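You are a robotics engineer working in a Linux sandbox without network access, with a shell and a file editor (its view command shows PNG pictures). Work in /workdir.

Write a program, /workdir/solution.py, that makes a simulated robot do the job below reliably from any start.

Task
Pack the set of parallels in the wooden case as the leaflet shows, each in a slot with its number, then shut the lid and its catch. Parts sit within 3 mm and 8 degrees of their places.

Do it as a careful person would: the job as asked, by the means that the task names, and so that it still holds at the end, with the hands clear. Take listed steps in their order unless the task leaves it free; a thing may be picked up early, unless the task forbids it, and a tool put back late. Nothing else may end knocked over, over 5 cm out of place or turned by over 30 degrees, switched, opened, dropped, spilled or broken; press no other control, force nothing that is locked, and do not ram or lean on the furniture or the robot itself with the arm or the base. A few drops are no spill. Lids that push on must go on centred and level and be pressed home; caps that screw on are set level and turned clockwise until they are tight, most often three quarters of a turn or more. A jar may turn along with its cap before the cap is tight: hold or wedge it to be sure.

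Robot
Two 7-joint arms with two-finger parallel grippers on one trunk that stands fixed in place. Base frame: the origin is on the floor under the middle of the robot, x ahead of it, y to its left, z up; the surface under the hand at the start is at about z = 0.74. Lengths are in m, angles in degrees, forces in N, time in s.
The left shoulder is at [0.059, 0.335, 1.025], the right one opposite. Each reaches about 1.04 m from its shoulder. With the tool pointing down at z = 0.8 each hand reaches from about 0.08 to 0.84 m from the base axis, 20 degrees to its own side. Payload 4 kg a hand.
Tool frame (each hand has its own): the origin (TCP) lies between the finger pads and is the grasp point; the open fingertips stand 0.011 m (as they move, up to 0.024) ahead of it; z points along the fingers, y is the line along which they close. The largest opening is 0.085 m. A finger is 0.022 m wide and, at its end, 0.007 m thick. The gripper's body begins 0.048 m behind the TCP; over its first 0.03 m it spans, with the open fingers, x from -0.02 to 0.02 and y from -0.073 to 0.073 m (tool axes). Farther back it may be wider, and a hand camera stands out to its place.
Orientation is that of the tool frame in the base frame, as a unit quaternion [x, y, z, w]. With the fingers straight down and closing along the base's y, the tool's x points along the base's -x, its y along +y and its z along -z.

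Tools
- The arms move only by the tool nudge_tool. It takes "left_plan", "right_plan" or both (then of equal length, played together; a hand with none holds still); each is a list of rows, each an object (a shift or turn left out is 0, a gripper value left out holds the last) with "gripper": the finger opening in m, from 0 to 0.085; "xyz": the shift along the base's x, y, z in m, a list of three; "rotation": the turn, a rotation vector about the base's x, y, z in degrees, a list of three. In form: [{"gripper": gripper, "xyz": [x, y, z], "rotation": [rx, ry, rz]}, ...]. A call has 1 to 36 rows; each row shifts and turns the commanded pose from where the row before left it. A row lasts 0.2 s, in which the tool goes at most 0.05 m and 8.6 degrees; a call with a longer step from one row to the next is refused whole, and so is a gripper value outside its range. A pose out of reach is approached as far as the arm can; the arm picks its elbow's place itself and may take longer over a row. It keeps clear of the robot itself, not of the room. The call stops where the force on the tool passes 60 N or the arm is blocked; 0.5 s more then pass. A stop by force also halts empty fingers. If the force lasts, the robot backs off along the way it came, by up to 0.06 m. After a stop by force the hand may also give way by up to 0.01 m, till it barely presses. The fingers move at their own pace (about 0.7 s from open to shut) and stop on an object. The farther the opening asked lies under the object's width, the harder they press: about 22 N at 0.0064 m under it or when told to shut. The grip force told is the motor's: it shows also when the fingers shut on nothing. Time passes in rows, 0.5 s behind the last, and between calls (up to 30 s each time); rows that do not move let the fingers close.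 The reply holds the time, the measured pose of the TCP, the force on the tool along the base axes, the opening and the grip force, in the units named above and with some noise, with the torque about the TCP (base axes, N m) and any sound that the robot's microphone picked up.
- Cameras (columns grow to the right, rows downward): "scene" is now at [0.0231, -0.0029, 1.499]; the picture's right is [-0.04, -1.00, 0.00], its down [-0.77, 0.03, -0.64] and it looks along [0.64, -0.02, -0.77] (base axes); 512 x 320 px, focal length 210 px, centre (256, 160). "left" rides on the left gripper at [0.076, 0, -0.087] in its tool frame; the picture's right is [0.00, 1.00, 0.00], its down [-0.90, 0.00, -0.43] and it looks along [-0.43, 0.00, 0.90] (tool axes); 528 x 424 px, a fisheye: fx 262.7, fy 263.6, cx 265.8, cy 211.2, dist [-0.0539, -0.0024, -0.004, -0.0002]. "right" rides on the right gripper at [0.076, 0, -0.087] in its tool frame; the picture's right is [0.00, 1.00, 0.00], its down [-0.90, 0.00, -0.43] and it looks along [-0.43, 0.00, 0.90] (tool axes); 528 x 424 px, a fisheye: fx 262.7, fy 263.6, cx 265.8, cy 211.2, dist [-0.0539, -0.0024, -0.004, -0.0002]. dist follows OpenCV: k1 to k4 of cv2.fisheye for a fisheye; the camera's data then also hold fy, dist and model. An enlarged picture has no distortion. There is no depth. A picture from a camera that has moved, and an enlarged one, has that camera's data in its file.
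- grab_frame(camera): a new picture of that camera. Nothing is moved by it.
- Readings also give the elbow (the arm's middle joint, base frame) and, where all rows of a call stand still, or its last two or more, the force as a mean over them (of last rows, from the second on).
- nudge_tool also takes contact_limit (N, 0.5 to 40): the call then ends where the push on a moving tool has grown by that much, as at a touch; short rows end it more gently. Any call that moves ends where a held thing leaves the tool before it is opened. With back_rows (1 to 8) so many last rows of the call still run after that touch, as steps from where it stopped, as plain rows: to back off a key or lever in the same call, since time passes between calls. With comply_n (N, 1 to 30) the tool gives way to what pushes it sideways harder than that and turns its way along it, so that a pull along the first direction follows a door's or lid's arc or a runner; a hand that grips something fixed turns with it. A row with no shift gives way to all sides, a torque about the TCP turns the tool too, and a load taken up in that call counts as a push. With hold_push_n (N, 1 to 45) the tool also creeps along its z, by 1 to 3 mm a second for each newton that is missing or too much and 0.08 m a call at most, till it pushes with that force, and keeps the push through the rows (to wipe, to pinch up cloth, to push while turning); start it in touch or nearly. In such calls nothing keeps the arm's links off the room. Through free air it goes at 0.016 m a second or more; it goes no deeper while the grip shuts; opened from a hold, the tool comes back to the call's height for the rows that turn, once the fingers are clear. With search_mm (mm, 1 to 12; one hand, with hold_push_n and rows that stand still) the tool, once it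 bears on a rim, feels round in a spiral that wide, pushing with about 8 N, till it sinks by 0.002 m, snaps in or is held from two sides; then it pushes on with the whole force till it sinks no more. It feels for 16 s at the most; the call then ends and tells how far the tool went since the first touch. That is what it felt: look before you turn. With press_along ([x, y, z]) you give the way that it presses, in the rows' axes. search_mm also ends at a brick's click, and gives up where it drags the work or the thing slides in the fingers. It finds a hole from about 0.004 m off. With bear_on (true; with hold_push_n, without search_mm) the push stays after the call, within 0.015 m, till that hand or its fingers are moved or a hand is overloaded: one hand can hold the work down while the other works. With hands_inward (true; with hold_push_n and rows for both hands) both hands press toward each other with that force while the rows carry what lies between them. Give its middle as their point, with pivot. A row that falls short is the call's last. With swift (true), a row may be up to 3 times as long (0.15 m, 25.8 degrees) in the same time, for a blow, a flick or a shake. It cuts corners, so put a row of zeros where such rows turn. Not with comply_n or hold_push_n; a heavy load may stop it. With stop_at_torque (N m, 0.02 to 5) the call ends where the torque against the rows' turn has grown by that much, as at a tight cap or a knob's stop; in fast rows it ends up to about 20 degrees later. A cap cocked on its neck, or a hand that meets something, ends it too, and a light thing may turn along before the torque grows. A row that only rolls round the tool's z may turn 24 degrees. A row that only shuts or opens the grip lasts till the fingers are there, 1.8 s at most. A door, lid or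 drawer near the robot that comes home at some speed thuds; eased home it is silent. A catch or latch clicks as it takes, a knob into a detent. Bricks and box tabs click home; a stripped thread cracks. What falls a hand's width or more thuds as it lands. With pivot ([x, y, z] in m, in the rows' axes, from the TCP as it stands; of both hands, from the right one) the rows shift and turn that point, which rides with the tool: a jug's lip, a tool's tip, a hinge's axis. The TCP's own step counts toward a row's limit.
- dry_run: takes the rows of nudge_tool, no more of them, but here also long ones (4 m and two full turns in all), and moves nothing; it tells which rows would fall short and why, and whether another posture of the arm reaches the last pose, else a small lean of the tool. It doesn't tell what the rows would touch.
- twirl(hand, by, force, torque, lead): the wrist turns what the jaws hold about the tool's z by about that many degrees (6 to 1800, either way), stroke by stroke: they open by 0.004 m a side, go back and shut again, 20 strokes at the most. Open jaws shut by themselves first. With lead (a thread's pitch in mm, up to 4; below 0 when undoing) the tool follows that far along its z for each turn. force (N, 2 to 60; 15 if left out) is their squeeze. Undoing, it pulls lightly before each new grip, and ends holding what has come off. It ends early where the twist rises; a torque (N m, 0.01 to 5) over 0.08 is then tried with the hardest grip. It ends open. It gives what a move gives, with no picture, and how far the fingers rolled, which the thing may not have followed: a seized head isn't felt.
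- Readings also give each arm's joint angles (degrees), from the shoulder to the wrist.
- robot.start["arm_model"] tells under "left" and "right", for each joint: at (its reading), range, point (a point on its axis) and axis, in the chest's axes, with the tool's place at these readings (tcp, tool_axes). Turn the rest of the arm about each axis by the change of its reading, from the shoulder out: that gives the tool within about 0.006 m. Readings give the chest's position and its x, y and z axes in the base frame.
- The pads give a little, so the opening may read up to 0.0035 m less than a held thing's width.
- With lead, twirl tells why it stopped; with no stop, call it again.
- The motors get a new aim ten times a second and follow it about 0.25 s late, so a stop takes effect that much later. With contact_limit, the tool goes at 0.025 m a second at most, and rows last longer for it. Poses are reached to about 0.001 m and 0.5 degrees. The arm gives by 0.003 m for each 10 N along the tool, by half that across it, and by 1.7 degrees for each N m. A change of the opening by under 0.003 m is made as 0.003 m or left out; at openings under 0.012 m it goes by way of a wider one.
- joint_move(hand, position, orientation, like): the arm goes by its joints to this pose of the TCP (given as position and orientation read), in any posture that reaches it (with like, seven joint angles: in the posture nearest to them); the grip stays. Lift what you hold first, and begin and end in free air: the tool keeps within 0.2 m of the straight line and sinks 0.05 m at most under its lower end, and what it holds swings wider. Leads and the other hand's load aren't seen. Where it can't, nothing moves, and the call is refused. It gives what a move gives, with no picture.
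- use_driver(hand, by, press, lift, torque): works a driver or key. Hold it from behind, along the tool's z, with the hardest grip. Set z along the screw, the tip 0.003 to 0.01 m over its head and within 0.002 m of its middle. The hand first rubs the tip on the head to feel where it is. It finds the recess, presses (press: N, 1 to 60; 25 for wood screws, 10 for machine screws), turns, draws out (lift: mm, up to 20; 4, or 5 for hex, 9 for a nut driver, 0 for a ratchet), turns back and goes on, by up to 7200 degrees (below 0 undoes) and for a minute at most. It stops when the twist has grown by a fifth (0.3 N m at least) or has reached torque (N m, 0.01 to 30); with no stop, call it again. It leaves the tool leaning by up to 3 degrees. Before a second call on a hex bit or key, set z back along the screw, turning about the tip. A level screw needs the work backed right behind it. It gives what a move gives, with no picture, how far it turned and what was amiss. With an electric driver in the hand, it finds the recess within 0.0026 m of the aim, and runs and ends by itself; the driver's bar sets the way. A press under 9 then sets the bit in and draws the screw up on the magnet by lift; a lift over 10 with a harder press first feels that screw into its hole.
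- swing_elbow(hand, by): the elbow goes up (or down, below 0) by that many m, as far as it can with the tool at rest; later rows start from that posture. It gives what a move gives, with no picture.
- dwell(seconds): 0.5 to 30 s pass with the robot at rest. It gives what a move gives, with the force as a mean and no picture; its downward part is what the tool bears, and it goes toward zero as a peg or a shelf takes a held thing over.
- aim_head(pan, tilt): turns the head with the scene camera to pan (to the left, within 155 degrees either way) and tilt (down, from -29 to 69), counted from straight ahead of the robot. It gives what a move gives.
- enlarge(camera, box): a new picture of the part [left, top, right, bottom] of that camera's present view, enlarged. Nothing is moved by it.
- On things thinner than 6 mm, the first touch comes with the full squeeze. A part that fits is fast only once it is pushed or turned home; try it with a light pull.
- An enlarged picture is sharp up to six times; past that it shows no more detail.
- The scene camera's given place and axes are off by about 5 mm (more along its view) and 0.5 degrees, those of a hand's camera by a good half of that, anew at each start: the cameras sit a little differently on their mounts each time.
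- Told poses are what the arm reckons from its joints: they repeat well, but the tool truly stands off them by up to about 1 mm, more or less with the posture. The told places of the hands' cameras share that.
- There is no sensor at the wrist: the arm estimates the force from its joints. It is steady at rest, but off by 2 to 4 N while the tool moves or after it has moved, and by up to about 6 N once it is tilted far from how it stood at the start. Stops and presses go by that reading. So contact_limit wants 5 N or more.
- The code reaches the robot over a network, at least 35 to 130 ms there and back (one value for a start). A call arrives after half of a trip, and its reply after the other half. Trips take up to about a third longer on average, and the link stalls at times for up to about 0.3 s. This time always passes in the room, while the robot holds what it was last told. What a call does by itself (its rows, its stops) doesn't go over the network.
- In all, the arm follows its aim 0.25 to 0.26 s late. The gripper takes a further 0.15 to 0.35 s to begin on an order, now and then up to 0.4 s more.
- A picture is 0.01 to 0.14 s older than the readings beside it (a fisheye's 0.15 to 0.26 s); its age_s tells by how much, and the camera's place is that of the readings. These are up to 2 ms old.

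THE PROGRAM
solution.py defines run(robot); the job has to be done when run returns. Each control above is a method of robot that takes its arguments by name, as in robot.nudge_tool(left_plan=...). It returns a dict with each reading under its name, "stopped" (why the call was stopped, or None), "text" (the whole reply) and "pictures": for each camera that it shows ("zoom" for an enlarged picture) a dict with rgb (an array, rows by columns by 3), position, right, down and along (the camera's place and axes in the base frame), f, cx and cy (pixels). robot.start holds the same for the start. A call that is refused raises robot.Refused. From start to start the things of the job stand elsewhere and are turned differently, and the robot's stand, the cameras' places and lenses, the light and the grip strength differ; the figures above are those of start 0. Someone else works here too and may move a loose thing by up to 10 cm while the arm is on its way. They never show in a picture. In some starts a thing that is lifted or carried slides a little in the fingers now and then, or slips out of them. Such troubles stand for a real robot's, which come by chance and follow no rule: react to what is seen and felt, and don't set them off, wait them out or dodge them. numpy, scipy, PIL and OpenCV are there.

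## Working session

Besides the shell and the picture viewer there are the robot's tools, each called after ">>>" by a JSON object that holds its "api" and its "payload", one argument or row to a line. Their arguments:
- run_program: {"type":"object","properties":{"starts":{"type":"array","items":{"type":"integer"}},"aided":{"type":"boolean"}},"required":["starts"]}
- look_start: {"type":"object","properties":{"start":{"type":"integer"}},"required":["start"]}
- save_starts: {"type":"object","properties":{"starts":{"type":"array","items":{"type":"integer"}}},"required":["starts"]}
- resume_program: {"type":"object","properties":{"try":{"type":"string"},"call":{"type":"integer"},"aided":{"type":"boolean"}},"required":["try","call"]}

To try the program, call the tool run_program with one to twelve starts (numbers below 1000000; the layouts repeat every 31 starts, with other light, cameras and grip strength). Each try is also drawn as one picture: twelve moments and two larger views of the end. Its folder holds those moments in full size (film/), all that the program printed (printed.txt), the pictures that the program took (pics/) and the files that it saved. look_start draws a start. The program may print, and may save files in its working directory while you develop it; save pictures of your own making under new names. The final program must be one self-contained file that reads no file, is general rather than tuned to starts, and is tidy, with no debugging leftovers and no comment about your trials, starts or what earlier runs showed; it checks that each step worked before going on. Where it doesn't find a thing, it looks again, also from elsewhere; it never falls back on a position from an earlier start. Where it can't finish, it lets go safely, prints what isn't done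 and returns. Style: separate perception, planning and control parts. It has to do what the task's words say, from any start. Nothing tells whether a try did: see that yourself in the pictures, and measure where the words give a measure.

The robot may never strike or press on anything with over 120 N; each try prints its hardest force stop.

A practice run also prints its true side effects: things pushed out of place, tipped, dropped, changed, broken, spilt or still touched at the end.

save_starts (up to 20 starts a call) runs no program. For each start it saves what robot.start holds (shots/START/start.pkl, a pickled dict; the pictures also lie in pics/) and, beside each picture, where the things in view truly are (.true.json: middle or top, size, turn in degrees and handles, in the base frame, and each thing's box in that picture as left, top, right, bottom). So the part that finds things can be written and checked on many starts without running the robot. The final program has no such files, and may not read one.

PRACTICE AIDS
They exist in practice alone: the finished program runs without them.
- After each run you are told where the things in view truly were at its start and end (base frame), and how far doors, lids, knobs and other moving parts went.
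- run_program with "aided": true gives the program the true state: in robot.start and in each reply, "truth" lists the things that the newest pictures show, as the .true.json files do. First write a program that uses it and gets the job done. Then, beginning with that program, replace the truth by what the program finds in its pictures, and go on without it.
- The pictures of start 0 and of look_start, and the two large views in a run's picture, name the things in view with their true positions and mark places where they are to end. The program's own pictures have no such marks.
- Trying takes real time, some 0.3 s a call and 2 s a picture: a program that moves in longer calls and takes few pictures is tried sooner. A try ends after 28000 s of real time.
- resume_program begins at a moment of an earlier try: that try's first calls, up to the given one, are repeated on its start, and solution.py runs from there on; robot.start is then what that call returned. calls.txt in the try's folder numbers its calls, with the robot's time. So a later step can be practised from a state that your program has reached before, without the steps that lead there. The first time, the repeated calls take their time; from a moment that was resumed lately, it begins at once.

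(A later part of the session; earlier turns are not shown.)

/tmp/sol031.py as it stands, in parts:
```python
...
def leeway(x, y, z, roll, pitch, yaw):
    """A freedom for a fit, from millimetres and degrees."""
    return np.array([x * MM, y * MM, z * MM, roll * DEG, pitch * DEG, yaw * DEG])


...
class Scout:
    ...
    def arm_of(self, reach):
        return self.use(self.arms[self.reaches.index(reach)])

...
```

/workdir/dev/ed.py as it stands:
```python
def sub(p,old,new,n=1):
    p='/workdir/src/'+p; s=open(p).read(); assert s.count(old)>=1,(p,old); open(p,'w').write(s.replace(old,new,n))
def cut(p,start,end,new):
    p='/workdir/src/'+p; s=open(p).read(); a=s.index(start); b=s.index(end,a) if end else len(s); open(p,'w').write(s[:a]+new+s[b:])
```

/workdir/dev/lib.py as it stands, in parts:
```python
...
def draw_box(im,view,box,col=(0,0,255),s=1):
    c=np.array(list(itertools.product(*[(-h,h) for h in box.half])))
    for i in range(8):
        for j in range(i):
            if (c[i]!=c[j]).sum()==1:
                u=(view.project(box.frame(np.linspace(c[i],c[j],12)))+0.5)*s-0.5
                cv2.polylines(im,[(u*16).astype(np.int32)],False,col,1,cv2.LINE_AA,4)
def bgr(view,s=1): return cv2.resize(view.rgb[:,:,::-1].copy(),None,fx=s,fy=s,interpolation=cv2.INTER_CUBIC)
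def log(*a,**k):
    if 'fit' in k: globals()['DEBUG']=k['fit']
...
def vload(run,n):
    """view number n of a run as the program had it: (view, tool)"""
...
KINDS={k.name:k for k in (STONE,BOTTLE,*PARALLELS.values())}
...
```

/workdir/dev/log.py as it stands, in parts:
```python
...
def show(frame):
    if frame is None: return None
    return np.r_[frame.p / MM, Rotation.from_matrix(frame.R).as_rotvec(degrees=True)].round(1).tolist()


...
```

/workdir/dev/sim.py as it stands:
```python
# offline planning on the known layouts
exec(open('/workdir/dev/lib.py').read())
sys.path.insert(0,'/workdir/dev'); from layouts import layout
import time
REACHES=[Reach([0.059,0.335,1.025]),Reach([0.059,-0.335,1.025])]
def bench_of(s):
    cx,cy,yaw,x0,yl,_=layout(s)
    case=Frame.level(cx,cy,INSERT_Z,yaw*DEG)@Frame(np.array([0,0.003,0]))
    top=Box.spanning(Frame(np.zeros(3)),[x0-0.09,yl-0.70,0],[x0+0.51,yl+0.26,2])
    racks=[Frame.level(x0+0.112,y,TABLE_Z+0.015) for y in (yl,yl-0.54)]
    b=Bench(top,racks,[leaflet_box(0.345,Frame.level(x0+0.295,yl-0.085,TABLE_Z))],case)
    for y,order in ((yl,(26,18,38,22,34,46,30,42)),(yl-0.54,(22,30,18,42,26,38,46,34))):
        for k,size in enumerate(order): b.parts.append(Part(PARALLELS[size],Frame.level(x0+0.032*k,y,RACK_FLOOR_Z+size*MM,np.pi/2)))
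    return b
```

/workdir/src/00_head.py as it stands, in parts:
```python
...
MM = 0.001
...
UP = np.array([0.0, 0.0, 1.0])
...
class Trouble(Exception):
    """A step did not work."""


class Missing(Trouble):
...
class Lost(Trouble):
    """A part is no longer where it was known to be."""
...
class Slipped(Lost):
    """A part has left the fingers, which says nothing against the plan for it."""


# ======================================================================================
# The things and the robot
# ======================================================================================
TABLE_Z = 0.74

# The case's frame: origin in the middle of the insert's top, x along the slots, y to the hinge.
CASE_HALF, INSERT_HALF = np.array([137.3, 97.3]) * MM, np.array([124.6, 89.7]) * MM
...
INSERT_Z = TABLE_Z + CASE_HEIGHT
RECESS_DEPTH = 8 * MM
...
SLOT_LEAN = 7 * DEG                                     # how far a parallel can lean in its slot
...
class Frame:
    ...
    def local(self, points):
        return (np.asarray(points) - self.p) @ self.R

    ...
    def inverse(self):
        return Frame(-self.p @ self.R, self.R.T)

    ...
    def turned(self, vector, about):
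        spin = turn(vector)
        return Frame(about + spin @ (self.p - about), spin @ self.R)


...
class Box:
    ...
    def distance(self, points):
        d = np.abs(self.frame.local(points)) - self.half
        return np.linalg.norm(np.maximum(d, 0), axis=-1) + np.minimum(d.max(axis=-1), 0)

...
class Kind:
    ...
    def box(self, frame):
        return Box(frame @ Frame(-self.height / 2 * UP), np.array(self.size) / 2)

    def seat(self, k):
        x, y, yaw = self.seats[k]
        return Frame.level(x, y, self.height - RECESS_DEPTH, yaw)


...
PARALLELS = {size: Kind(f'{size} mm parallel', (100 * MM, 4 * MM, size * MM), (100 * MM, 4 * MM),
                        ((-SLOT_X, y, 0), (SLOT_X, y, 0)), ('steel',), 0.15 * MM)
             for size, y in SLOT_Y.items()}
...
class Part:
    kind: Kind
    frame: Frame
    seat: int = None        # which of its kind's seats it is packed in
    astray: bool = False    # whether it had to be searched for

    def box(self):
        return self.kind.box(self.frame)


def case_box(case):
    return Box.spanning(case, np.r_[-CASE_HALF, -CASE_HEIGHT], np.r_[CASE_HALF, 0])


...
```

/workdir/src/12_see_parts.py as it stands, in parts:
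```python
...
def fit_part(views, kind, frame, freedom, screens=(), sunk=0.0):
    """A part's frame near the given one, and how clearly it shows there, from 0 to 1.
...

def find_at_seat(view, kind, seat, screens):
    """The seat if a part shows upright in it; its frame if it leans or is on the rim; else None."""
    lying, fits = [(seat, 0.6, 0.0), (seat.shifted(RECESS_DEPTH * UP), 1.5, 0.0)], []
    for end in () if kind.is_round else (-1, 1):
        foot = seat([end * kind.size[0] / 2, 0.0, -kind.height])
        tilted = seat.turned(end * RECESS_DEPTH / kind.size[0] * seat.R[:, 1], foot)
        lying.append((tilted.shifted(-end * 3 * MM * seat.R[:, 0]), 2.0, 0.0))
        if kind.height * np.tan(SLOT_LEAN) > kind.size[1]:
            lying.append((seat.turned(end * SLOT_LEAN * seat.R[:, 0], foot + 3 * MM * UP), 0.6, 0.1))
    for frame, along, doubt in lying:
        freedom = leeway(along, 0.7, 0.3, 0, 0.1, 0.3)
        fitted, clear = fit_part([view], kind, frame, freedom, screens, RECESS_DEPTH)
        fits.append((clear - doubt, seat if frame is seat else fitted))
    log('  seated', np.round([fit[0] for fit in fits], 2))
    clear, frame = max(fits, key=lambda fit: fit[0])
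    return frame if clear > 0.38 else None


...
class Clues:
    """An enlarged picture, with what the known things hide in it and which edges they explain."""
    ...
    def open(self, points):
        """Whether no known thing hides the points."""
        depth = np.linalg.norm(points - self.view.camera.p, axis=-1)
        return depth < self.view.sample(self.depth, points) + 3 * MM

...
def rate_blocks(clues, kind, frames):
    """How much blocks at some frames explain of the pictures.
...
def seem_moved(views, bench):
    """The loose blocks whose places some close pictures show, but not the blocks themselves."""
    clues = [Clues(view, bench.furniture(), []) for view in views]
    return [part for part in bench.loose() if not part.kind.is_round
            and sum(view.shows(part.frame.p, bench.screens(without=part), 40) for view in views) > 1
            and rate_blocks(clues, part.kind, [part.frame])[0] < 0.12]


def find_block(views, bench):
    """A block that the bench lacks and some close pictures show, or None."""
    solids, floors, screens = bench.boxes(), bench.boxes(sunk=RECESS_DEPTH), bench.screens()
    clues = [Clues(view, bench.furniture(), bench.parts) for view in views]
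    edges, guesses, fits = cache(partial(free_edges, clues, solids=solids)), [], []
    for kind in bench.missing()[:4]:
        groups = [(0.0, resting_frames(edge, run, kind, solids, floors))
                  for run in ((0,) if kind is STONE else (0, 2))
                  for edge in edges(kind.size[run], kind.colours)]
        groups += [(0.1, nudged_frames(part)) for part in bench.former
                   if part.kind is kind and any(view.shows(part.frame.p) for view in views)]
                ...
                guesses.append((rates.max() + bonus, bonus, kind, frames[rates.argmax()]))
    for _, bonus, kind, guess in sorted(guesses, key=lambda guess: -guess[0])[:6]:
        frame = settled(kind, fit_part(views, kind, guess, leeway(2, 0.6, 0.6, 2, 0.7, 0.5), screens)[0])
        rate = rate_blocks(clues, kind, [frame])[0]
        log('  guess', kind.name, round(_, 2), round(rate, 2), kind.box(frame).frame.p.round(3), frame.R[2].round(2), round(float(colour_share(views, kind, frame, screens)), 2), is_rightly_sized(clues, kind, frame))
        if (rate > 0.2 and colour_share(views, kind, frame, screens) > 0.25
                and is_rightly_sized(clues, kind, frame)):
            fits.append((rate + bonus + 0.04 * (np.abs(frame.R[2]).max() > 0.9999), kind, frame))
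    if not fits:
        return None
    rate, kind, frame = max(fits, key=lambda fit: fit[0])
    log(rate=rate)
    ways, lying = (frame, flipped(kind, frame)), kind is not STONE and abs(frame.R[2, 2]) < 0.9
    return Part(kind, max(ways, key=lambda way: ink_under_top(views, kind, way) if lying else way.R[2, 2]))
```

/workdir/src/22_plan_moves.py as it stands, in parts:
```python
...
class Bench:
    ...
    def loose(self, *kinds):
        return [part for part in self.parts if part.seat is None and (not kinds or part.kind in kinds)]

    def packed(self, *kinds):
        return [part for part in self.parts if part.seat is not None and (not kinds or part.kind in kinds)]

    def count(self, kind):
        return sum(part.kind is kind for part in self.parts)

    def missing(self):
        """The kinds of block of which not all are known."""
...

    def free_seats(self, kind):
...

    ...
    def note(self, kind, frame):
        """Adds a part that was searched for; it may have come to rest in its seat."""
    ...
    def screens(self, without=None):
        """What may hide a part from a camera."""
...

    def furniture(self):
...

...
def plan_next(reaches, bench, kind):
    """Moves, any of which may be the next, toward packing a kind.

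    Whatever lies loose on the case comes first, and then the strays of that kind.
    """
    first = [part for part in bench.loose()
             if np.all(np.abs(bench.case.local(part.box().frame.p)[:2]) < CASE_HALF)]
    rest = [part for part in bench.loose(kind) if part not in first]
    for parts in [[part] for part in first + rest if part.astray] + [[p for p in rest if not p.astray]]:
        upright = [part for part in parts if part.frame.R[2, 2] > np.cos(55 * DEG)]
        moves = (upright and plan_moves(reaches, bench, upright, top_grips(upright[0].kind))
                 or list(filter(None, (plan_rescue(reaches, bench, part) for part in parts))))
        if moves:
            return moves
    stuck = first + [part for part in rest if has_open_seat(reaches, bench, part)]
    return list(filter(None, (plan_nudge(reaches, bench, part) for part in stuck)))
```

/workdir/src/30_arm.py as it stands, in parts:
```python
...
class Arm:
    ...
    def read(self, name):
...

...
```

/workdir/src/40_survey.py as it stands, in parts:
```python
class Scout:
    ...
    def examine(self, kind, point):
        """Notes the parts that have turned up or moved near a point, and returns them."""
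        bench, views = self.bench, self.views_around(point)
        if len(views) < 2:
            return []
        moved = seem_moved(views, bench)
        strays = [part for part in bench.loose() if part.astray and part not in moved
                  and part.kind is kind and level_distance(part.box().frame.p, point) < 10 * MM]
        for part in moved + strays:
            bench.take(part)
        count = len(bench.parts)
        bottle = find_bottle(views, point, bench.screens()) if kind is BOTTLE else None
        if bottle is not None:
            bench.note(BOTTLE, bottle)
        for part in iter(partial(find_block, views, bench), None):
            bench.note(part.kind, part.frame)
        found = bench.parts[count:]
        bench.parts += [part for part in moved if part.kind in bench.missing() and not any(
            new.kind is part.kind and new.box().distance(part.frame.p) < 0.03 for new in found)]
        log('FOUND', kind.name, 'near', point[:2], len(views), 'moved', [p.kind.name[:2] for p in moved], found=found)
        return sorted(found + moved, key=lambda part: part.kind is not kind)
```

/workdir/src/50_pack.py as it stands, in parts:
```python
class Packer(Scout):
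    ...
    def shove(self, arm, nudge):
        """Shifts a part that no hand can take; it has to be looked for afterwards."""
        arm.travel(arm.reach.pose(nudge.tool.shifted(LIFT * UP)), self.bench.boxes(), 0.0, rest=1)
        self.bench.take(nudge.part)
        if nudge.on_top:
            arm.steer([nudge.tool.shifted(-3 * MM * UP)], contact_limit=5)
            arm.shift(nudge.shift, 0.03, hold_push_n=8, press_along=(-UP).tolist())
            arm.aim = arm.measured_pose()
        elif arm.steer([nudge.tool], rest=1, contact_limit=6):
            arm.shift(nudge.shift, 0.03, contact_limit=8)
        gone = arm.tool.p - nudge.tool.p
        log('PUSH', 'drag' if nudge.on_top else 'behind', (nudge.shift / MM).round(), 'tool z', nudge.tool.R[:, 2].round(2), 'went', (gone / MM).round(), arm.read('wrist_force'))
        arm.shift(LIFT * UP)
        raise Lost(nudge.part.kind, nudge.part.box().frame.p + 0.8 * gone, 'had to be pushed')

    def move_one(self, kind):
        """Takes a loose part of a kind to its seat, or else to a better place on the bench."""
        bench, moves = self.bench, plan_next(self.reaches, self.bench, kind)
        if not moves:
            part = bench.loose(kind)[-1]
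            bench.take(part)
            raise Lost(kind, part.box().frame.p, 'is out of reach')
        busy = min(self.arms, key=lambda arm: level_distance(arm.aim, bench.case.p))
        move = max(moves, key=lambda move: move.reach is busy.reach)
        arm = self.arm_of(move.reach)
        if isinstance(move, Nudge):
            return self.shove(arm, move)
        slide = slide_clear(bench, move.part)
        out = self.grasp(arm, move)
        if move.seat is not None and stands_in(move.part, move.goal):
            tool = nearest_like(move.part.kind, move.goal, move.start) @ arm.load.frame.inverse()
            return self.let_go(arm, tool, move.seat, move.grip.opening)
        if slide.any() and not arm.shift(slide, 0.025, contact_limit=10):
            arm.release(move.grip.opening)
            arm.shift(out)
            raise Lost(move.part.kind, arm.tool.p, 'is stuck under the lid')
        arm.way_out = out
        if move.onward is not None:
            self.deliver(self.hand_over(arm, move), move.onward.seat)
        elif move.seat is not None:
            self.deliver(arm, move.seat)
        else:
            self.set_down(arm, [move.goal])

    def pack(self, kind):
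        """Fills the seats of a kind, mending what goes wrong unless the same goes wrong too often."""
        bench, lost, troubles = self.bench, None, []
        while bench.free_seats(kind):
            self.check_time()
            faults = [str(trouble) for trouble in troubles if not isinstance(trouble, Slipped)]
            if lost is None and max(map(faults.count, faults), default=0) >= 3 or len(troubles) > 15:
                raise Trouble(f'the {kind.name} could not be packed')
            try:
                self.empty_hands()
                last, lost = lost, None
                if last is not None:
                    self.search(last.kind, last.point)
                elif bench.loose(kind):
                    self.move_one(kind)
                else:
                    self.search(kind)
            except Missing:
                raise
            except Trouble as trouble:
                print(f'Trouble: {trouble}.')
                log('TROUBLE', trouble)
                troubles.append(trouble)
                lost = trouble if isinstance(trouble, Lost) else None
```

```bash
cd /workdir && export OMP_NUM_THREADS=1 && cat > /tmp/s1.py <<'E'
exec(open('/workdir/dev/lib.py').read())
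import re,ast,time
def searches():
    for pat in ('021','022','026','031','032','033','036','037','019','020'):
        for d in sorted(glob.glob(f'/workdir/runs/{pat}_*')):
            run=d.split('/')[-1]; L=open(d+'/log.txt').read().split('\n')
            for i,l in enumerate(L):
                m=re.match(r'\s*([\d.]+) v(\d+) FOUND (.*) near \[\s*(\S+)\s+(\S+?)\s*\] (\d+)(.*)',l)
                if m and m[3]!='oil bottle':
                    n,c=int(m[2]),int(m[6]); g=[x for x in L[max(i-12,0):i] if f'v{m[2]}   guess' in x]
                    yield run,list(range(n-c+1,n+1)),KINDS[m[3]],np.array([float(m[4]),float(m[5]),INSERT_Z]),m[7],g
if __name__=='__main__':
  for k,(run,ns,kind,near,rest,g) in enumerate(searches()):
    if k%2!=int(sys.argv[1]): continue
    try: b=vload(run,ns[-1])[0].bench
    except Exception as e: continue
    if b is None or case_box(b.case).distance(near)>0.04: continue
    views=[vload(run,n)[0] for n in ns]
    clues=[Clues(v,b.furniture(),b.parts) for v in views]
    rs=[(round(float(rate_blocks(clues,kind,[b.case@kind.seat(s)])[0]),2), round(float(np.mean([fit_part([v],kind,b.case@kind.seat(s),leeway(0.6,0.7,0.3,0,0.1,0.3),b.screens(),RECESS_DEPTH)[1] for v in views])),2)) for s in b.free_seats(kind)]
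    print(run,ns[-1],kind.name[:6],rs,'|',g[0].split('guess')[1][-62:] if g else '', rest[-70:] if 'TRUE' in rest else '',flush=True)
E
(python3 /tmp/s1.py 0 > /tmp/o0 2>&1 &  python3 /tmp/s1.py 1 > /tmp/o1 2>&1; wait); cat /tmp/o0 /tmp/o1 | sort -V | cut -c1-130
```

```text
019_start0 28 46 mm  [(-0.04, 0.33), (-0.08, 0.08)] | es [0.52 0.51 0.47 0.46 0.46 0.45 0.45 0.44] ([0.629, 0.181, 0.742], -30.0, 
019_start0 46 46 mm  [(-0.09, 0.28)] | es [0.59 0.56 0.56 0.55 0.54 0.53 0.53 0.51] ([0.567, -0.057, 0.783], 2.0, 0), ([0.953, 0.0
019_start0 51 42 mm  [(-0.02, 0.09), (0.0, 0.0)] | es [0.51 0.5  0.46 0.46 0.43 0.42 0.42 0.41] ([0.727, 0.185, 0.761], -68.0, 0),
019_start0 75 38 mm  [(-0.08, 0.17), (-0.2, 0.32)] | es [0.57 0.55 0.54 0.54 0.52 0.51 0.49 0.47] 0.576, 0.023, 0.77], -12.0, 90),
019_start0 98 34 mm  [(0.01, 0.28), (-0.26, 0.27)] | es [0.42 0.41 0.41 0.41 0.4  0.4  0.39 0.38]  None TRUE [([0.664, 0.295, 0.76
019_start0 103 34 mm  [(-0.04, 0.19), (-0.08, 0.02)] | es [0.43 0.41 0.39 0.39 0.37 0.36 0.35 0.35]  None TRUE [([0.664, 0.295, 0.
019_start0 134 34 mm  [(-0.1, 0.36), (-0.35, 0.21)] | es [0.51 0.51 0.43 0.43 0.42 0.42 0.41 0.41] ay([-0.01, -1.  ,  0.09]), 5) T
019_start0 146 34 mm  [(-0.0, 0.32), (0.02, 0.36)] | es [0.44 0.42 0.42 0.41 0.41 0.41 0.4  0.4 ] ), array([ 0., -0.,  1.]), 3) TR
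019_start0 156 34 mm  [(-0.05, 0.23), (-0.22, 0.23)] | es [0.45 0.42 0.4  0.4  0.39 0.39 0.39 0.38] , array([ 0.,  1., -0.]), -7) 
019_start5 53 46 mm  [(-0.05, 0.22)] | es [0.51 0.49 0.46 0.45 0.45 0.45 0.42 0.42] E [([0.725, 0.256, 0.79], 7.0, 90), ([0.616, 0
019_start5 114 30 mm  [(-0.09, 0.5)] | es [0.5  0.47 0.47 0.46 0.46 0.46 0.45 0.45] [0.756, 0.215, 0.745], -155.0, 85), ([0.619, 0
019_start5 128 26 mm  [(-0.02, 0.39)] | es [0.55 0.53 0.51 0.49 0.48 0.48 0.48 0.48]  [([0.767, 0.114, 0.773], 178.0, 0), ([0.62, 
019_start5 150 18 mm  [(-0.1, 0.38), (-0.13, 0.3)] | es [0.49 0.49 0.49 0.49 0.48 0.47 0.47 0.46] [([0.634, 0.227, 0.749], -139.0,
019_start21 27 46 mm  [(-0.07, 0.19), (-0.12, 0.25)] | es [0.62 0.62 0.62 0.61 0.6  0.56 0.52 0.51] [([0.519, 0.056, 0.77], -27.0,
019_start21 145 26 mm  [(-0.07, 0.34), (-0.02, 0.35)] | es [0.61 0.61 0.6  0.58 0.56 0.53 0.52 0.51] .601, 0.163, 0.761], -58.0, 1
019_start27 44 46 mm  [(0.02, 0.29), (-0.04, 0.17)] | es [0.69 0.66 0.58 0.57 0.57 0.56 0.55 0.54] [([0.717, 0.035, 0.77], 160.0, 
021_start0 34 oilsto [(-0.05, 0.04)] | stone 0.09 0.12 [ 0.708 -0.224  0.765] [-0. -0.  1.] 0.48 True  moved []  TRUE []
021_start0 64 42 mm  [(-0.08, 0.06)] | mm parallel 0.65 0.61 [0.738 0.173 0.742] [0. 1. 0.] 0.97 True [([0.737, 0.172, 0.742], -31
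021_start0 82 38 mm  [(-0.15, 0.25)] | parallel 0.49 0.46 [0.674 0.17  0.742] [ 0.  1. -0.] 0.86 True [([0.673, 0.169, 0.742], -37
021_start5 56 42 mm  [(-0.12, 0.24)] |  mm parallel 0.63 0.65 [0.757 0.041 0.77 ] [0. 1. 0.] 1.0 True [([0.617, 0.03, 0.781], 179.
021_start5 85 34 mm  [(-0.34, 0.23), (-0.08, 0.27)] | parallel 0.29 0.29 [0.764 0.068 0.77 ] [-0. -1.  0.] 0.89 True 0.0, -1.0, -0
021_start5 90 34 mm  [(-0.19, 0.2), (-0.07, 0.39)] | lel 0.3 0.32 [0.616 0.007 0.789] [-0.01  0.25  0.97] 0.98 True 0.0, 0.2, 1.0]
021_start5 94 34 mm  [(-0.24, 0.34), (-0.07, 0.29)] |  parallel 0.62 0.66 [0.765 0.092 0.77 ] [-0.  1.  0.] 1.0 True z[-0.0, 1.0, 
021_start5 103 34 mm  [(0.02, 0.27)] | el 0.3 0.16 [0.616 0.008 0.789] [-0.    0.27  0.96] 0.94 False z[0.0, 0.4, 0.9] e79.0] [0.2
021_start5 107 34 mm  [(0.03, 0.38)] | el 0.39 0.31 [0.616 0.007 0.789] [-0.01  0.24  0.97] 0.95 True [-0.0, 0.2, 1.0] e68.2] [0.4
021_start5 111 34 mm  [(0.02, 0.27)] | 0.36 0.26 [ 0.616 -0.004  0.789] [-0.    0.41  0.91] 0.73 True [-0.0, 0.4, 0.9] e78.9] [0.3
021_start5 147 34 mm  [(0.02, 0.36)] | lel 0.51 0.43 [0.616 0.007 0.789] [-0.    0.24  0.97] 1.0 True [-0.0, 0.2, 1.0] e68.1] [0.5
021_start5 151 34 mm  [(0.01, 0.25)] | el 0.36 0.26 [0.616 0.007 0.789] [-0.    0.22  0.97] 0.93 True z[0.0, 0.4, 0.9] e79.1] [0.3
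021_start5 155 34 mm  [(0.02, 0.36)] | lel 0.48 0.38 [0.616 0.007 0.789] [-0.    0.25  0.97] 1.0 True [-0.0, 0.2, 1.0] e68.2] [0.4
021_start7 56 46 mm  [(-0.15, 0.24)] | el 0.51 0.54 [0.725 0.022 0.772] [-0.03  1.    0.06] 0.95 True [([0.726, 0.022, 0.77], -22.
021_start7 66 42 mm  [(-0.16, 0.2)] | mm parallel 0.34 0.34 [0.725 0.021 0.77 ] [0. 1. 0.] 0.96 True E [([0.76, 0.028, 0.793], -16
021_start7 70 42 mm  [(-0.17, 0.22)] |  parallel 0.48 0.37 [0.76  0.028 0.792] [-0. -0.  1.] 1.0 True E [([0.76, 0.028, 0.793], -1
021_start7 89 38 mm  [(-0.24, 0.22)] | l 0.29 0.15 [0.699 0.003 0.769] [-0.    0.97  0.26] 0.98 False ([0.699, 0.004, 0.774], -11.
021_start7 105 34 mm  [(-0.24, 0.17)] | 0.23 0.24 [ 0.69  -0.016  0.766] [-0.    0.97  0.26] 0.96 True 1.0, 0.3] e19.0] [0.25, 0.2
021_start7 109 34 mm  [(-0.22, 0.21)] | allel 0.41 0.32 [0.706 0.049 0.785] [0.   0.2  0.98] 0.86 True 0.0, 0.2, 1.0] e155.5] [0.4
021_start7 113 34 mm  [(-0.23, 0.18)] | allel 0.36 0.25 [0.706 0.049 0.785] [0.   0.19 0.98] 0.86 True 0.0, 0.2, 1.0] e155.6] [0.3
021_start7 117 34 mm  [(-0.21, 0.19)] | allel 0.38 0.28 [0.705 0.049 0.785] [0.   0.19 0.98] 0.86 True 0.0, 0.2, 1.0] e155.4] [0.3
021_start7 121 34 mm  [(-0.24, 0.18)] | allel 0.36 0.26 [0.705 0.049 0.785] [0.   0.19 0.98] 0.86 True 0.0, 0.2, 1.0] e155.4] [0.3
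021_start7 136 30 mm  [(-0.32, 0.24)] | rallel 0.31 0.28 [ 0.691 -0.04   0.77 ] [-0.  1.  0.] 1.0 True [([0.547, 0.012, 0.775], -1
021_start7 140 30 mm  [(-0.27, 0.27)] | 0.13 0.17 [ 0.681 -0.06   0.792] [ 0.05 -0.01 -1.  ] 0.03 True [([0.547, 0.012, 0.775], -1
021_start7 145 30 mm  [(-0.34, 0.26)] | allel 0.27 0.26 [ 0.691 -0.004  0.775] [-0.  1. -0.] 0.93 True ([0.547, 0.012, 0.775], -12
021_start7 149 30 mm  [(-0.33, 0.22)] | rallel 0.2 0.09 [ 0.691 -0.005  0.777] [-0.  1. -0.] 0.89 True ([0.547, 0.012, 0.775], -12
021_start7 153 30 mm  [(-0.33, 0.26)] | allel 0.59 0.55 [ 0.689 -0.055  0.77 ] [ 0.  1. -0.] 0.99 True ([0.547, 0.012, 0.775], -12
021_start7 157 30 mm  [(-0.37, 0.24)] | allel 0.08 0.07 [ 0.729 -0.063  0.762] [ 0.  1. -0.] 0.04 True ([0.547, 0.012, 0.775], -12
021_start7 161 30 mm  [(-0.33, 0.26)] | rallel 0.65 0.57 [ 0.689 -0.055  0.77 ] [ 0. -1. -0.] 1.0 True ([0.547, 0.012, 0.775], -12
021_start7 165 30 mm  [(-0.38, 0.23)] | parallel 0.09 0.07 [ 0.729 -0.063  0.762] [0. 1. 0.] 0.04 True ([0.547, 0.012, 0.775], -12
021_start7 169 30 mm  [(-0.32, 0.27)] | rallel 0.69 0.57 [ 0.689 -0.055  0.77 ] [ 0. -1. -0.] 1.0 True ([0.547, 0.012, 0.775], -12
021_start7 173 30 mm  [(-0.39, 0.23)] | parallel 0.08 0.06 [ 0.728 -0.063  0.762] [0. 1. 0.] 0.04 True ([0.547, 0.012, 0.775], -12
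021_start16 57 46 mm  [(0.05, 0.38)] |  parallel 0.17 0.1 [0.574 0.041 0.794] [-0. -0. -1.] 0.03 True [0.005, 0.421, 0.023], 147.0
021_start16 81 46 mm  [(-0.13, 0.31)] | el 0.26 0.35 [0.729 0.017 0.761] [-0.01  0.91  0.41] 0.07 True [0.005, 0.421, 0.023], 147.
021_start16 85 46 mm  [(-0.03, 0.06)] | parallel 0.2 0.01 [0.561 0.001 0.794] [-0. -0. -1.] 0.12 False [0.005, 0.421, 0.023], 147.
021_start16 89 46 mm  [(-0.11, 0.19)] | el 0.21 0.21 [ 0.712 -0.001  0.794] [0.01 0.16 0.99] 0.16 True [0.005, 0.421, 0.023], 147.
021_start16 109 46 mm  [(-0.08, 0.31)] |  0.16 0.18 [ 0.712 -0.019  0.769] [-0.01  0.98  0.21] 0.1 True [0.005, 0.421, 0.023], 147
021_start16 113 46 mm  [(0.03, 0.21)] | 0.28 0.33 [ 0.531 -0.055  0.763] [ 0.   -0.95  0.31] 0.05 True [0.005, 0.421, 0.023], 147.
021_start16 117 46 mm  [(-0.03, 0.07)] | arallel 0.23 0.09 [0.568 0.019 0.791] [-0.  0. -1.] 0.14 False [0.005, 0.421, 0.023], 147
021_start16 121 46 mm  [(-0.11, 0.21)] | 0.18 0.18 [ 0.712 -0.001  0.794] [-0.   -0.16  0.99] 0.17 True [0.005, 0.421, 0.023], 147
021_start16 141 46 mm  [(-0.08, 0.3)] |  0.16 0.2 [ 0.675 -0.099  0.768] [-0.01 -1.    0.09] 0.07 True [0.005, 0.421, 0.023], 147.
021_start16 145 46 mm  [(0.03, 0.2)] |  0.29 0.3 [ 0.531 -0.055  0.764] [ 0.01 -0.98  0.2 ] 0.05 True [0.005, 0.421, 0.023], 147.0
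021_start16 149 46 mm  [(-0.03, 0.06)] | 0.25 0.27 [ 0.552 -0.017  0.791] [ 0.03 -0.11 -0.99] 0.24 True [0.005, 0.421, 0.023], 147
021_start16 153 46 mm  [(-0.11, 0.21)] | el 0.23 0.23 [ 0.712 -0.001  0.795] [0.   0.16 0.99] 0.18 True [0.005, 0.421, 0.023], 147
021_start27 105 30 mm  [(0.04, 0.41), (0.01, 0.33)] | el 0.33 0.34 [0.552 0.031 0.774] [ 0.01 -0.87  0.49] 0.54 True ([0.678, 0.34
021_start27 118 30 mm  [(0.04, 0.22)] | el 0.45 0.36 [0.551 0.03  0.774] [ 0.01 -0.81  0.59] 0.64 True ([0.587, 0.129, 0.775], 160
021_start27 122 30 mm  [(0.03, 0.23)] | el 0.45 0.35 [0.551 0.03  0.774] [ 0.   -0.82  0.57] 0.67 True ([0.587, 0.129, 0.775], 160
021_start27 126 30 mm  [(0.04, 0.22)] | el 0.45 0.35 [0.551 0.03  0.774] [ 0.   -0.83  0.56] 0.71 True ([0.587, 0.129, 0.775], 160
021_start27 154 30 mm  [(0.04, 0.25)] | el 0.45 0.35 [0.551 0.031 0.774] [ 0.   -0.84  0.54] 0.67 True ([0.587, 0.128, 0.775], 160
021_start27 158 30 mm  [(0.04, 0.28)] | el 0.46 0.36 [0.551 0.03  0.774] [ 0.   -0.84  0.55] 0.69 True ([0.587, 0.128, 0.775], 160
021_start27 162 30 mm  [(0.03, 0.25)] | el 0.47 0.37 [0.551 0.031 0.774] [-0.   -0.84  0.55] 0.76 True ([0.587, 0.128, 0.775], 160
022_start65 40 oilsto [(-0.18, 0.29)] | 0.17 0.22 [ 0.695 -0.007  0.77 ] [-0.   -0.83  0.55] 0.86 True 
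026_start73 43 46 mm  [(0.0, 0.46), (0.08, 0.39)] | lel 0.48 0.43 [ 0.529 -0.031  0.783] [0.   0.09 1.  ] 1.0 True 
026_start81 52 38 mm  [(0.04, 0.28), (-0.05, 0.23)] | el 0.48 0.41 [ 0.619 -0.104  0.779] [0.   0.12 0.99] 0.99 True 
026_start86 42 42 mm  [(-0.15, 0.16), (0.05, 0.31)] | llel 0.5 0.43 [ 0.783 -0.011  0.781] [0.   0.12 0.99] 1.0 True 
026_start86 58 42 mm  [(0.03, 0.31)] | lel 0.51 0.42 [ 0.783 -0.01   0.781] [0.   0.13 0.99] 1.0 True 
026_start86 71 38 mm  [(-0.12, 0.25), (0.07, 0.3)] | llel 0.5 -0.17 [ 0.774 -0.031  0.779] [-0. -0.  1.] 0.72 False 
031_start82 113 18 mm  [(0.26, 0.51)] | allel 0.42 0.42 [0.606 0.104 0.773] [0.09 0.04 1.  ] 0.91 True 
032_start187 69 30 mm  [(-0.06, 0.35)] | el 0.61 0.65 [0.696 0.192 0.751] [-0.21  0.98 -0.02] 0.88 True 
033_start196 46 46 mm  [(0.07, 0.29), (-0.18, 0.21)] | allel 0.54 0.57 [ 0.582 -0.058  0.77 ] [-0.  1. -0.] 0.94 True 
033_start196 134 46 mm  [(-0.03, 0.16), (-0.15, 0.25)] | m parallel 0.39 0.4 [ 0.579 -0.064  0.795] [0. 0. 1.] 1.0 True 
033_start218 36 46 mm  [(-0.13, 0.31)] | parallel 0.54 0.57 [0.602 0.052 0.77 ] [ 0.  1. -0.] 0.97 True 
033_start218 40 46 mm  [(0.01, 0.18)] |  parallel 0.73 0.66 [0.602 0.052 0.77 ] [ 0.  1. -0.] 1.0 True 
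037_start270 83 34 mm  [(-0.04, 0.23), (0.32, 0.6)] | llel 0.39 0.4 [0.599 0.07  0.779] [-0.01  0.54  0.84] 0.8 True 
```

```bash
cd /workdir && grep -c "no clear way" runs/0{2,3}*/log.txt | grep -v ":0"; echo; cat runs/0{26,27,31,32,33,36,37}_*/log.txt | grep "TROUBLE" | sed 's/.*TROUBLE //; s/[0-9][0-9] mm //' | sort | uniq -c | sort -rn
```

```text
runs/021_start7/log.txt:2
runs/033_start196/log.txt:5
runs/037_start270/log.txt:45

     71 the parallel could not be packed
     68 the parallel was not found
     60 there is no place to put the parallel down
     50 no clear way for the arm
     38 the parallel slipped out of the fingers
     27 the right arm was stopped on its way
     18 the parallel does not sit right in its place
     16 the oilstone was not found
     10 the parallel did not come between the fingers
     10 the oilstone could not be packed
      9 the parallel is out of reach
      8 the parallel had to be pushed
      6 the parallel is not in its place
      5 the parallel is not where it was
      5 the oilstone slipped out of the fingers
      4 the oilstone had to be pushed
      4 the case was not found again
      3 the oilstone is not where it was
      3 the left arm was stopped on its way
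      1 the parallel met something over its place
      1 the oil bottle slipped out of the fingers
      1 a move of the right arm was refused (it found no way there; nothing moved)
```

```bash
cd /workdir && export OMP_NUM_THREADS=1 && python3 - <<'E'
exec(open('dev/ed.py').read())
sub('00_head.py','''    """A step did not work."""
''','''    """A step did not work."""
    patience = 3                # how often the very same may happen before other parts go first
''')
sub('00_head.py','''    """A part has left the fingers, which says nothing against the plan for it."""
''','''    """A part has left the fingers, which says nothing against the plan for it."""
    patience = np.inf


class Pushed(Lost):
    """A part has been shifted toward a place where a hand can take it."""
    patience = 7
''')
sub('00_head.py','''    astray: bool = False    # whether it had to be searched for
''','''    astray: bool = False    # whether it had to be searched for
    tries: int = 0          # how often a hand has set out for it
''')
sub('50_pack.py',"raise Lost(nudge.part.kind, nudge","raise Pushed(nudge.part.kind, nudge")
cut('50_pack.py',"            faults = [str(trouble)","                raise Trouble(f'the {kind.name} could not","""            texts = [str(trouble) for trouble in troubles]
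            stuck = any(texts.count(str(trouble)) >= trouble.patience for trouble in troubles)
            if stuck and lost is None or len(troubles) > 15:
""")
sub('50_pack.py','''        arm = self.arm_of(move.reach)
        if isinstance(move, Nudge):''','''        arm = self.arm_of(move.reach)
        move.part.tries += 1
        if isinstance(move, Nudge):''')
cut('22_plan_moves.py',"    Whatever lies loose on the case comes first","        upright = [part for part in parts",'''    Whatever lies loose on the case comes first, and then the strays of that kind.
    A stray that a hand has set out for in vain is shoved next.
    """
    first = [part for part in bench.loose()
             if part.tries < 2 and np.all(np.abs(bench.case.local(part.box().frame.p)[:2]) < CASE_HALF)]
    rest = [part for part in bench.loose(kind) if part not in first]
    strays = [[part] for part in first + rest if part.astray and part.tries != 1]
    for parts in strays + [[part for part in rest if not part.astray]]:
''')
sub('12_see_parts.py','''def find_block(views, bench):
    """A block that the bench lacks and some close pictures show, or None."""
''','''def fallen_home(clues, bench):
    """The blocks that the bench lacks and that show in their seats."""
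    parts = [Part(kind, bench.case @ kind.seat(seat))
             for kind in bench.missing() for seat in bench.free_seats(kind)]
    return [part for part in parts if rate_blocks(clues, part.kind, [part.frame])[0] > 0.2]


def find_block(views, bench):
    """A block that the bench lacks and some close pictures show, or None.

    A seated parallel also looks like one that leans, with the edge of a slot for its own.
    """
''')
sub('12_see_parts.py','''    if not fits:
        return None
    rate, kind, frame = max(fits''','''    seated = next(iter(fallen_home(clues, bench)), None)
    fits = [fit for fit in fits if seated is None or abs(fit[2].R[2, 1]) < 0.2]
    if not fits:
        return seated
    rate, kind, frame = max(fits''')
E
awk 'length>110 && !/log\(/ {print FILENAME": "FNR": "length}' src/*.py
dev/build.sh dev/log.py
cat > /tmp/t3.py <<'E'
exec(open('/workdir/dev/sim.py').read())
for run,n,kind in (('037_start270',83,34),('031_start82',113,18),('026_start73',43,46),('021_start27',118,30)):
    views=[vload(run,k)[0] for k in range(n-3,n+1)]; b=views[-1].bench
    p=find_block(views,b); print(run,p and (p.kind.name,show(b.case.inverse()@p.frame)))
    if p: b.note(p.kind,p.frame); print('   seat',b.parts[-1].seat)
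v,tool=vload('037_start270',87); b=v.bench
q=b.loose(PARALLELS[34])[0]; q.astray=True
for t in range(3):
  q.tries=t
  for size in (34,30):
    print(t,size,[(type(m).__name__,m.part.kind.name) for m in plan_next(REACHES,b,PARALLELS[size])])
E
python3 /tmp/t3.py
```

```text
2788 solution.py
ATTR? arm shape 1161
037_start270 ('34 mm parallel', [73.9, 11.0, 26.0, 0.0, 0.0, 0.0])
   seat 1
031_start82 ('18 mm parallel', [77.06, -76.63, 14.3, 2.38, -5.0, 0.45])
   seat None
026_start73 ('46 mm parallel', [73.55, 73.68, 37.05, 0.04, 9.91, -179.72])
   seat None
021_start27 ('30 mm parallel', [73.07, 71.81, 37.39, 0.0, 0.0, 0.24])
   seat None
0 34 [('Move', '34 mm parallel')]
0 30 [('Move', '34 mm parallel')]
1 34 [('Nudge', '34 mm parallel')]
1 30 [('Move', '30 mm parallel')]
2 34 [('Move', '34 mm parallel')]
2 30 [('Move', '30 mm parallel')]
```

```bash
cd /workdir && export OMP_NUM_THREADS=1 && cat > /tmp/t3.py <<'E'
exec(open('/workdir/dev/sim.py').read())
def log(*a,**k):
    if a and 'guess' in a[0]: print(*a)
run,n='021_start27',118
views=[vload(run,k)[0] for k in range(n-3,n+1)]; b=views[-1].bench
print([(p.kind.name[:2],p.seat, show(b.case.inverse()@p.frame)[:3] if p.seat is None else '') for p in b.parts if p.seat is not None or case_box(b.case).distance(p.frame.p)<0.05], [k.name for k in b.missing()])
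p=find_block(views,b); print(run,p and (p.kind.name,show(b.case.inverse()@p.frame)))
ims=[]
for v in views:
    im=bgr(v,1); draw_box(im,v,p.box()); ims.append(im)
cv2.imwrite('/workdir/pics/a.png',np.vstack([np.hstack(ims[:2]),np.hstack(ims[2:])]))
E
python3 /tmp/t3.py; grep "v118" runs/021_start27/log.txt | cut -c1-250
```

```text
[('oi', 0, ''), ('oi', 0, ''), ('46', 1, ''), ('46', 0, ''), ('42', 1, ''), ('42', 0, ''), ('38', 1, ''), ('38', 0, ''), ('34', 1, ''), ('34', 0, ''), ('30', 1, '')] ['30 mm parallel']
  guess 30 mm parallel 0.33 0.34 [0.551 0.03  0.774] [-0.03 -0.85  0.53] 0.68 True
  guess 30 mm parallel 0.31 0.31 [0.558 0.052 0.79 ] [-0. -0.  1.] 1.0 True
  guess 30 mm parallel 0.3 0.31 [0.558 0.052 0.79 ] [-0.  0.  1.] 1.0 True
  guess 30 mm parallel 0.29 0.29 [0.552 0.031 0.774] [0.   0.91 0.42] 0.6 True
  guess 30 mm parallel 0.28 0.25 [0.562 0.063 0.786] [-0. -0.  1.] 0.87 True
  guess 30 mm parallel 0.28 0.32 [0.552 0.031 0.774] [ 0.01 -0.9   0.44] 0.63 True
021_start27 ('30 mm parallel', [73.07, 71.81, 37.39, 0.0, 0.0, 0.24])
 988.9 v118   guess 30 mm parallel 0.45 0.36 [0.551 0.03  0.774] [ 0.01 -0.81  0.59] 0.64 True
 988.9 v118   guess 30 mm parallel 0.33 0.35 [0.551 0.031 0.774] [-0.02 -0.85  0.53] 0.69 True
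 988.9 v118   guess 30 mm parallel 0.31 0.31 [0.558 0.052 0.79 ] [-0. -0.  1.] 1.0 True
 988.9 v118   guess 30 mm parallel 0.3 0.31 [0.558 0.052 0.79 ] [-0.  0.  1.] 1.0 True
 988.9 v118   guess 30 mm parallel 0.29 0.3 [0.552 0.031 0.774] [-0.    0.91  0.42] 0.58 True
 988.9 v118   guess 30 mm parallel 0.28 0.24 [0.562 0.063 0.786] [-0. -0.  1.] 0.87 True
 988.9 v118 FOUND 30 mm parallel near [0.5512 0.0302] 4 moved [] [30 z[0.0, -0.8, 0.6] e2.5] [0.46] TRUE [([0.587, 0.129, 0.775], 160.0, 0), ([0.552, 0.032, 0.775], -20.0, 70)]
 988.9 v118 TROUBLE the 30 mm parallel is out of reach
```

View /workdir/pics/a.png

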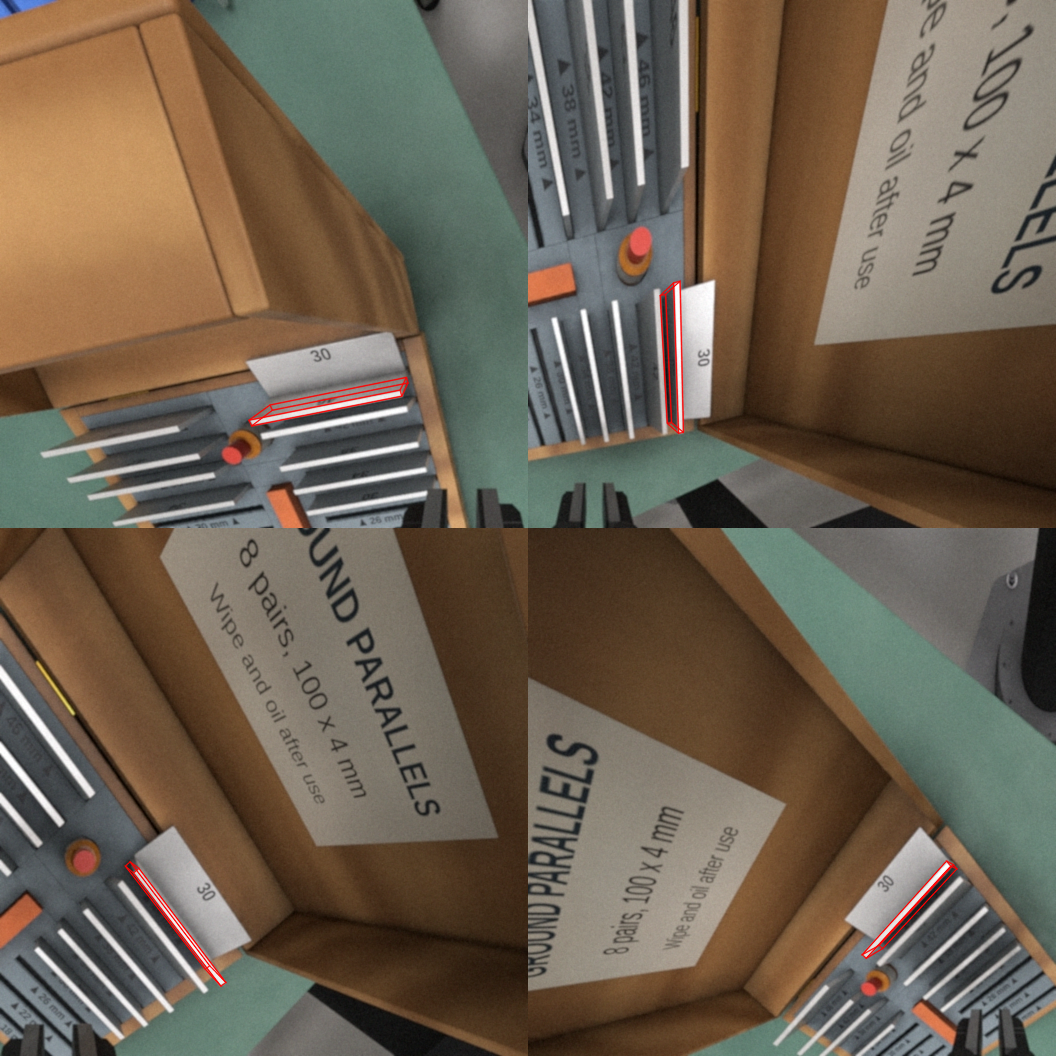

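```bash
cd /workdir && export OMP_NUM_THREADS=1 && python3 - <<'E'
exec(open('dev/ed.py').read())
sub('12_see_parts.py','''def fallen_home(clues, bench):''','''def seen_leans(views, bench):
    """Each packed parallel with its frame in some close pictures: upright, or tipped in its slot."""
    clues = [Clues(view, bench.furniture(), []) for view in views]
    for part in bench.packed(*PARALLELS.values()):
        seat = bench.case @ part.kind.seat(part.seat)
        frames = [seat, tipped(part.kind, seat, -1), tipped(part.kind, seat, 1)]
        yield part, frames[np.argmax(rate_blocks(clues, part.kind, frames) + [0.05, 0, 0])]


def fallen_home(clues, bench):''')
sub('12_see_parts.py','''def find_at_seat(view''','''def tipped(kind, seat, side):
    """The frame of a parallel that leans to one side as far as its slot lets it."""
    return seat.turned(side * SLOT_LEAN * seat.R[:, 0], seat((3 * MM - kind.height) * UP))


def find_at_seat(view''')
sub('12_see_parts.py',"lying.append((seat.turned(end * SLOT_LEAN * seat.R[:, 0], foot + 3 * MM * UP), 0.6, 0.1))","lying.append((tipped(kind, seat, end), 0.6, 0.1))")
sub('40_survey.py','''        moved = seem_moved(views, bench)
''','''        for part, frame in seen_leans(views, bench):
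            part.frame = frame
        moved = seem_moved(views, bench)
''')
E
cat > /tmp/t3.py <<'E'
exec(open('/workdir/dev/sim.py').read())
for run,n in (('021_start27',118),('037_start270',83),('031_start82',113),('021_start5',107),('021_start7',109),('021_start7',153),('032_start187',69),('026_start86',71)):
    views=[vload(run,k)[0] for k in range(n-3,n+1)]; b=views[-1].bench; t=time.time()
    clues = [Clues(view, b.furniture(), []) for view in views]
    print(run,[(p.kind.name[:2],p.seat,rate_blocks(clues,p.kind,[p.frame,tipped(p.kind,p.frame,-1),tipped(p.kind,p.frame,1)]).round(2).tolist()) for p in b.packed(*PARALLELS.values())])
    for p,f in seen_leans(views,b): p.frame=f
    p=find_block(views,b); print('  ->',p and (p.kind.name,show(b.case.inverse()@p.frame),p.box().frame.p))
E
python3 /tmp/t3.py; grep "v107 FOUND" runs/021_start5/log.txt;  grep "v109 FOUND\|v153 FOUND" runs/021_start7/log.txt; grep "v071" runs/026_start86/log.txt
```

```text
021_start27 [('46', 1, [-0.11, -0.29, 0.37]), ('46', 0, [0.33, 0.05, -0.0]), ('42', 1, [0.04, 0.37, -0.22]), ('42', 0, [0.3, 0.0, 0.03]), ('38', 1, [0.4, 0.09, 0.07]), ('38', 0, [0.04, 0.26, -0.14]), ('34', 1, [0.4, 0.08, 0.02]), ('34', 0, [0.25, 0.08, 0.09]), ('30', 1, [0.33, 0.11, 0.04])]
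  -> ('30 mm parallel', [72.42, 106.68, 14.75, -0.41, 86.18, 157.88], array([0.5513, 0.0304, 0.7746]))
037_start270 [('46', 1, [0.28, -0.13, -0.05]), ('46', 0, [0.09, 0.0, 0.0]), ('42', 0, [0.16, -0.0, -0.03]), ('42', 1, [0.36, -0.04, -0.1]), ('38', 1, [0.35, 0.15, -0.01]), ('38', 0, [0.14, 0.03, -0.0])]
  -> ('34 mm parallel', [73.9, 11.0, 26.0, 0.0, 0.0, 0.0], array([0.5906, 0.0704, 0.777 ]))
031_start82 [('46', 0, [0.0, -0.0, 0.0]), ('46', 1, [0.0, 0.0, 0.0]), ('42', 1, [0.0, -0.0, -0.0]), ('42', 0, [0.03, -0.01, -0.0]), ('38', 0, [0.07, -0.0, 0.01]), ('38', 1, [0.14, -0.01, 0.03]), ('34', 1, [0.34, 0.04, 0.08]), ('34', 0, [0.18, 0.02, 0.04]), ('30', 1, [0.38, -0.02, 0.03]), ('30', 0, [0.28, -0.02, 0.01]), ('26', 0, [0.26, -0.1, -0.01]), ('26', 1, [0.38, -0.1, -0.03]), ('22', 1, [0.37, -0.28, -0.09]), ('22', 0, [0.21, -0.15, -0.06]), ('18', 0, [0.2, 0.04, -0.07])]
  -> ('18 mm parallel', [77.06, -76.63, 14.3, 2.38, -5.0, 0.45], array([0.6061, 0.1038, 0.7733]))
021_start5 [('46', 1, [-0.11, 0.36, -0.31]), ('46', 0, [-0.03, 0.22, -0.16]), ('42', 1, [0.29, 0.17, -0.14]), ('42', 0, [-0.07, 0.24, -0.16]), ('38', 1, [0.33, 0.05, 0.07]), ('38', 0, [0.19, 0.04, -0.03]), ('34', 1, [0.2, -0.01, -0.04])]
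  -> None
021_start7 [('46', 0, [-0.09, 0.1, -0.09]), ('42', 0, [0.16, 0.02, 0.01]), ('42', 1, [-0.07, 0.24, -0.07]), ('38', 0, [0.2, 0.04, 0.04]), ('34', 0, [0.21, 0.04, 0.04])]
  -> None
021_start7 [('46', 0, [-0.0, 0.0, -0.0]), ('42', 0, [0.01, 0.0, 0.0]), ('42', 1, [-0.07, -0.0, -0.13]), ('38', 0, [0.01, -0.01, -0.0]), ('34', 0, [-0.01, -0.02, -0.04]), ('30', 0, [-0.01, -0.03, -0.05])]
  -> ('30 mm parallel', [79.47, -34.94, 2.0, 3.33, 125.74, 125.74], array([ 0.6885, -0.0556,  0.77  ]))
032_start187 [('46', 1, [0.04, -0.04, -0.0]), ('46', 0, [0.0, 0.0, 0.0]), ('42', 0, [0.0, 0.0, 0.0]), ('42', 1, [0.15, -0.15, 0.03]), ('38', 0, [0.0, 0.0, 0.0]), ('38', 1, [0.23, -0.04, 0.04]), ('34', 1, [0.29, 0.05, 0.04]), ('34', 0, [0.0, 0.0, 0.0]), ('30', 0, [0.0, 0.0, 0.0])]
  -> ('30 mm parallel', [220.03, -30.2, -16.28, 26.75, -124.14, -126.19], array([0.6959, 0.1922, 0.7518]))
026_start86 [('46', 0, [0.19, 0.03, -0.06]), ('46', 1, [0.36, 0.04, -0.17]), ('42', 0, [0.21, 0.05, -0.05]), ('42', 1, [0.36, 0.04, -0.12])]
  -> ('38 mm parallel', [74.6, 29.17, 29.02, 0.08, -14.73, 179.38], array([ 0.7746, -0.03  ,  0.7783]))
 885.8 v107 FOUND 34 mm parallel near [ 0.6162 -0.0041] 4 moved [] [34 z[-0.0, 0.2, 1.0] e68.2] [0.41] TRUE [([0.617, 0.074, 0.777], -2.0, 0)]
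 840.8 v109 FOUND 34 mm parallel near [0.7054 0.0488] 4 moved ['46'] [34 z[0.0, 0.2, 1.0] e155.5] [0.42] TRUE [([0.551, 0.034, 0.777], 168.0, 0)]
1265.3 v153 FOUND 30 mm parallel near [ 0.6944 -0.0771] 4 moved ['38'] [30 z[0.0, -1.0, -0.0] e0.6] [0.72] TRUE [([0.547, 0.012, 0.775], -12.0, 0), ([0.688, -0.056, 0.77], 165.0, 90)]
 557.1 v071   guess 38 mm parallel 0.5 -0.17 [ 0.774 -0.031  0.779] [-0. -0.  1.] 0.72 False
 557.1 v071   guess 38 mm parallel 0.39 -0.17 [ 0.774 -0.031  0.779] [-0.  0.  1.] 0.69 False
 557.1 v071   guess 38 mm parallel 0.37 0.38 [ 0.775 -0.03   0.778] [ 0.   -0.16  0.99] 1.0 True
 557.1 v071   guess 38 mm parallel 0.34 -0.16 [ 0.774 -0.031  0.779] [-0.  0.  1.] 0.75 False
 557.1 v071   guess 38 mm parallel 0.33 0.25 [ 0.771 -0.039  0.781] [-0.   -0.34  0.94] 0.98 True
 557.1 v071   guess 38 mm parallel 0.28 0.34 [ 0.771 -0.04   0.784] [ 0.02  0.32 -0.95] 0.86 True
 557.1 v071 FOUND 38 mm parallel near [ 0.7742 -0.0291] 4 moved []
```

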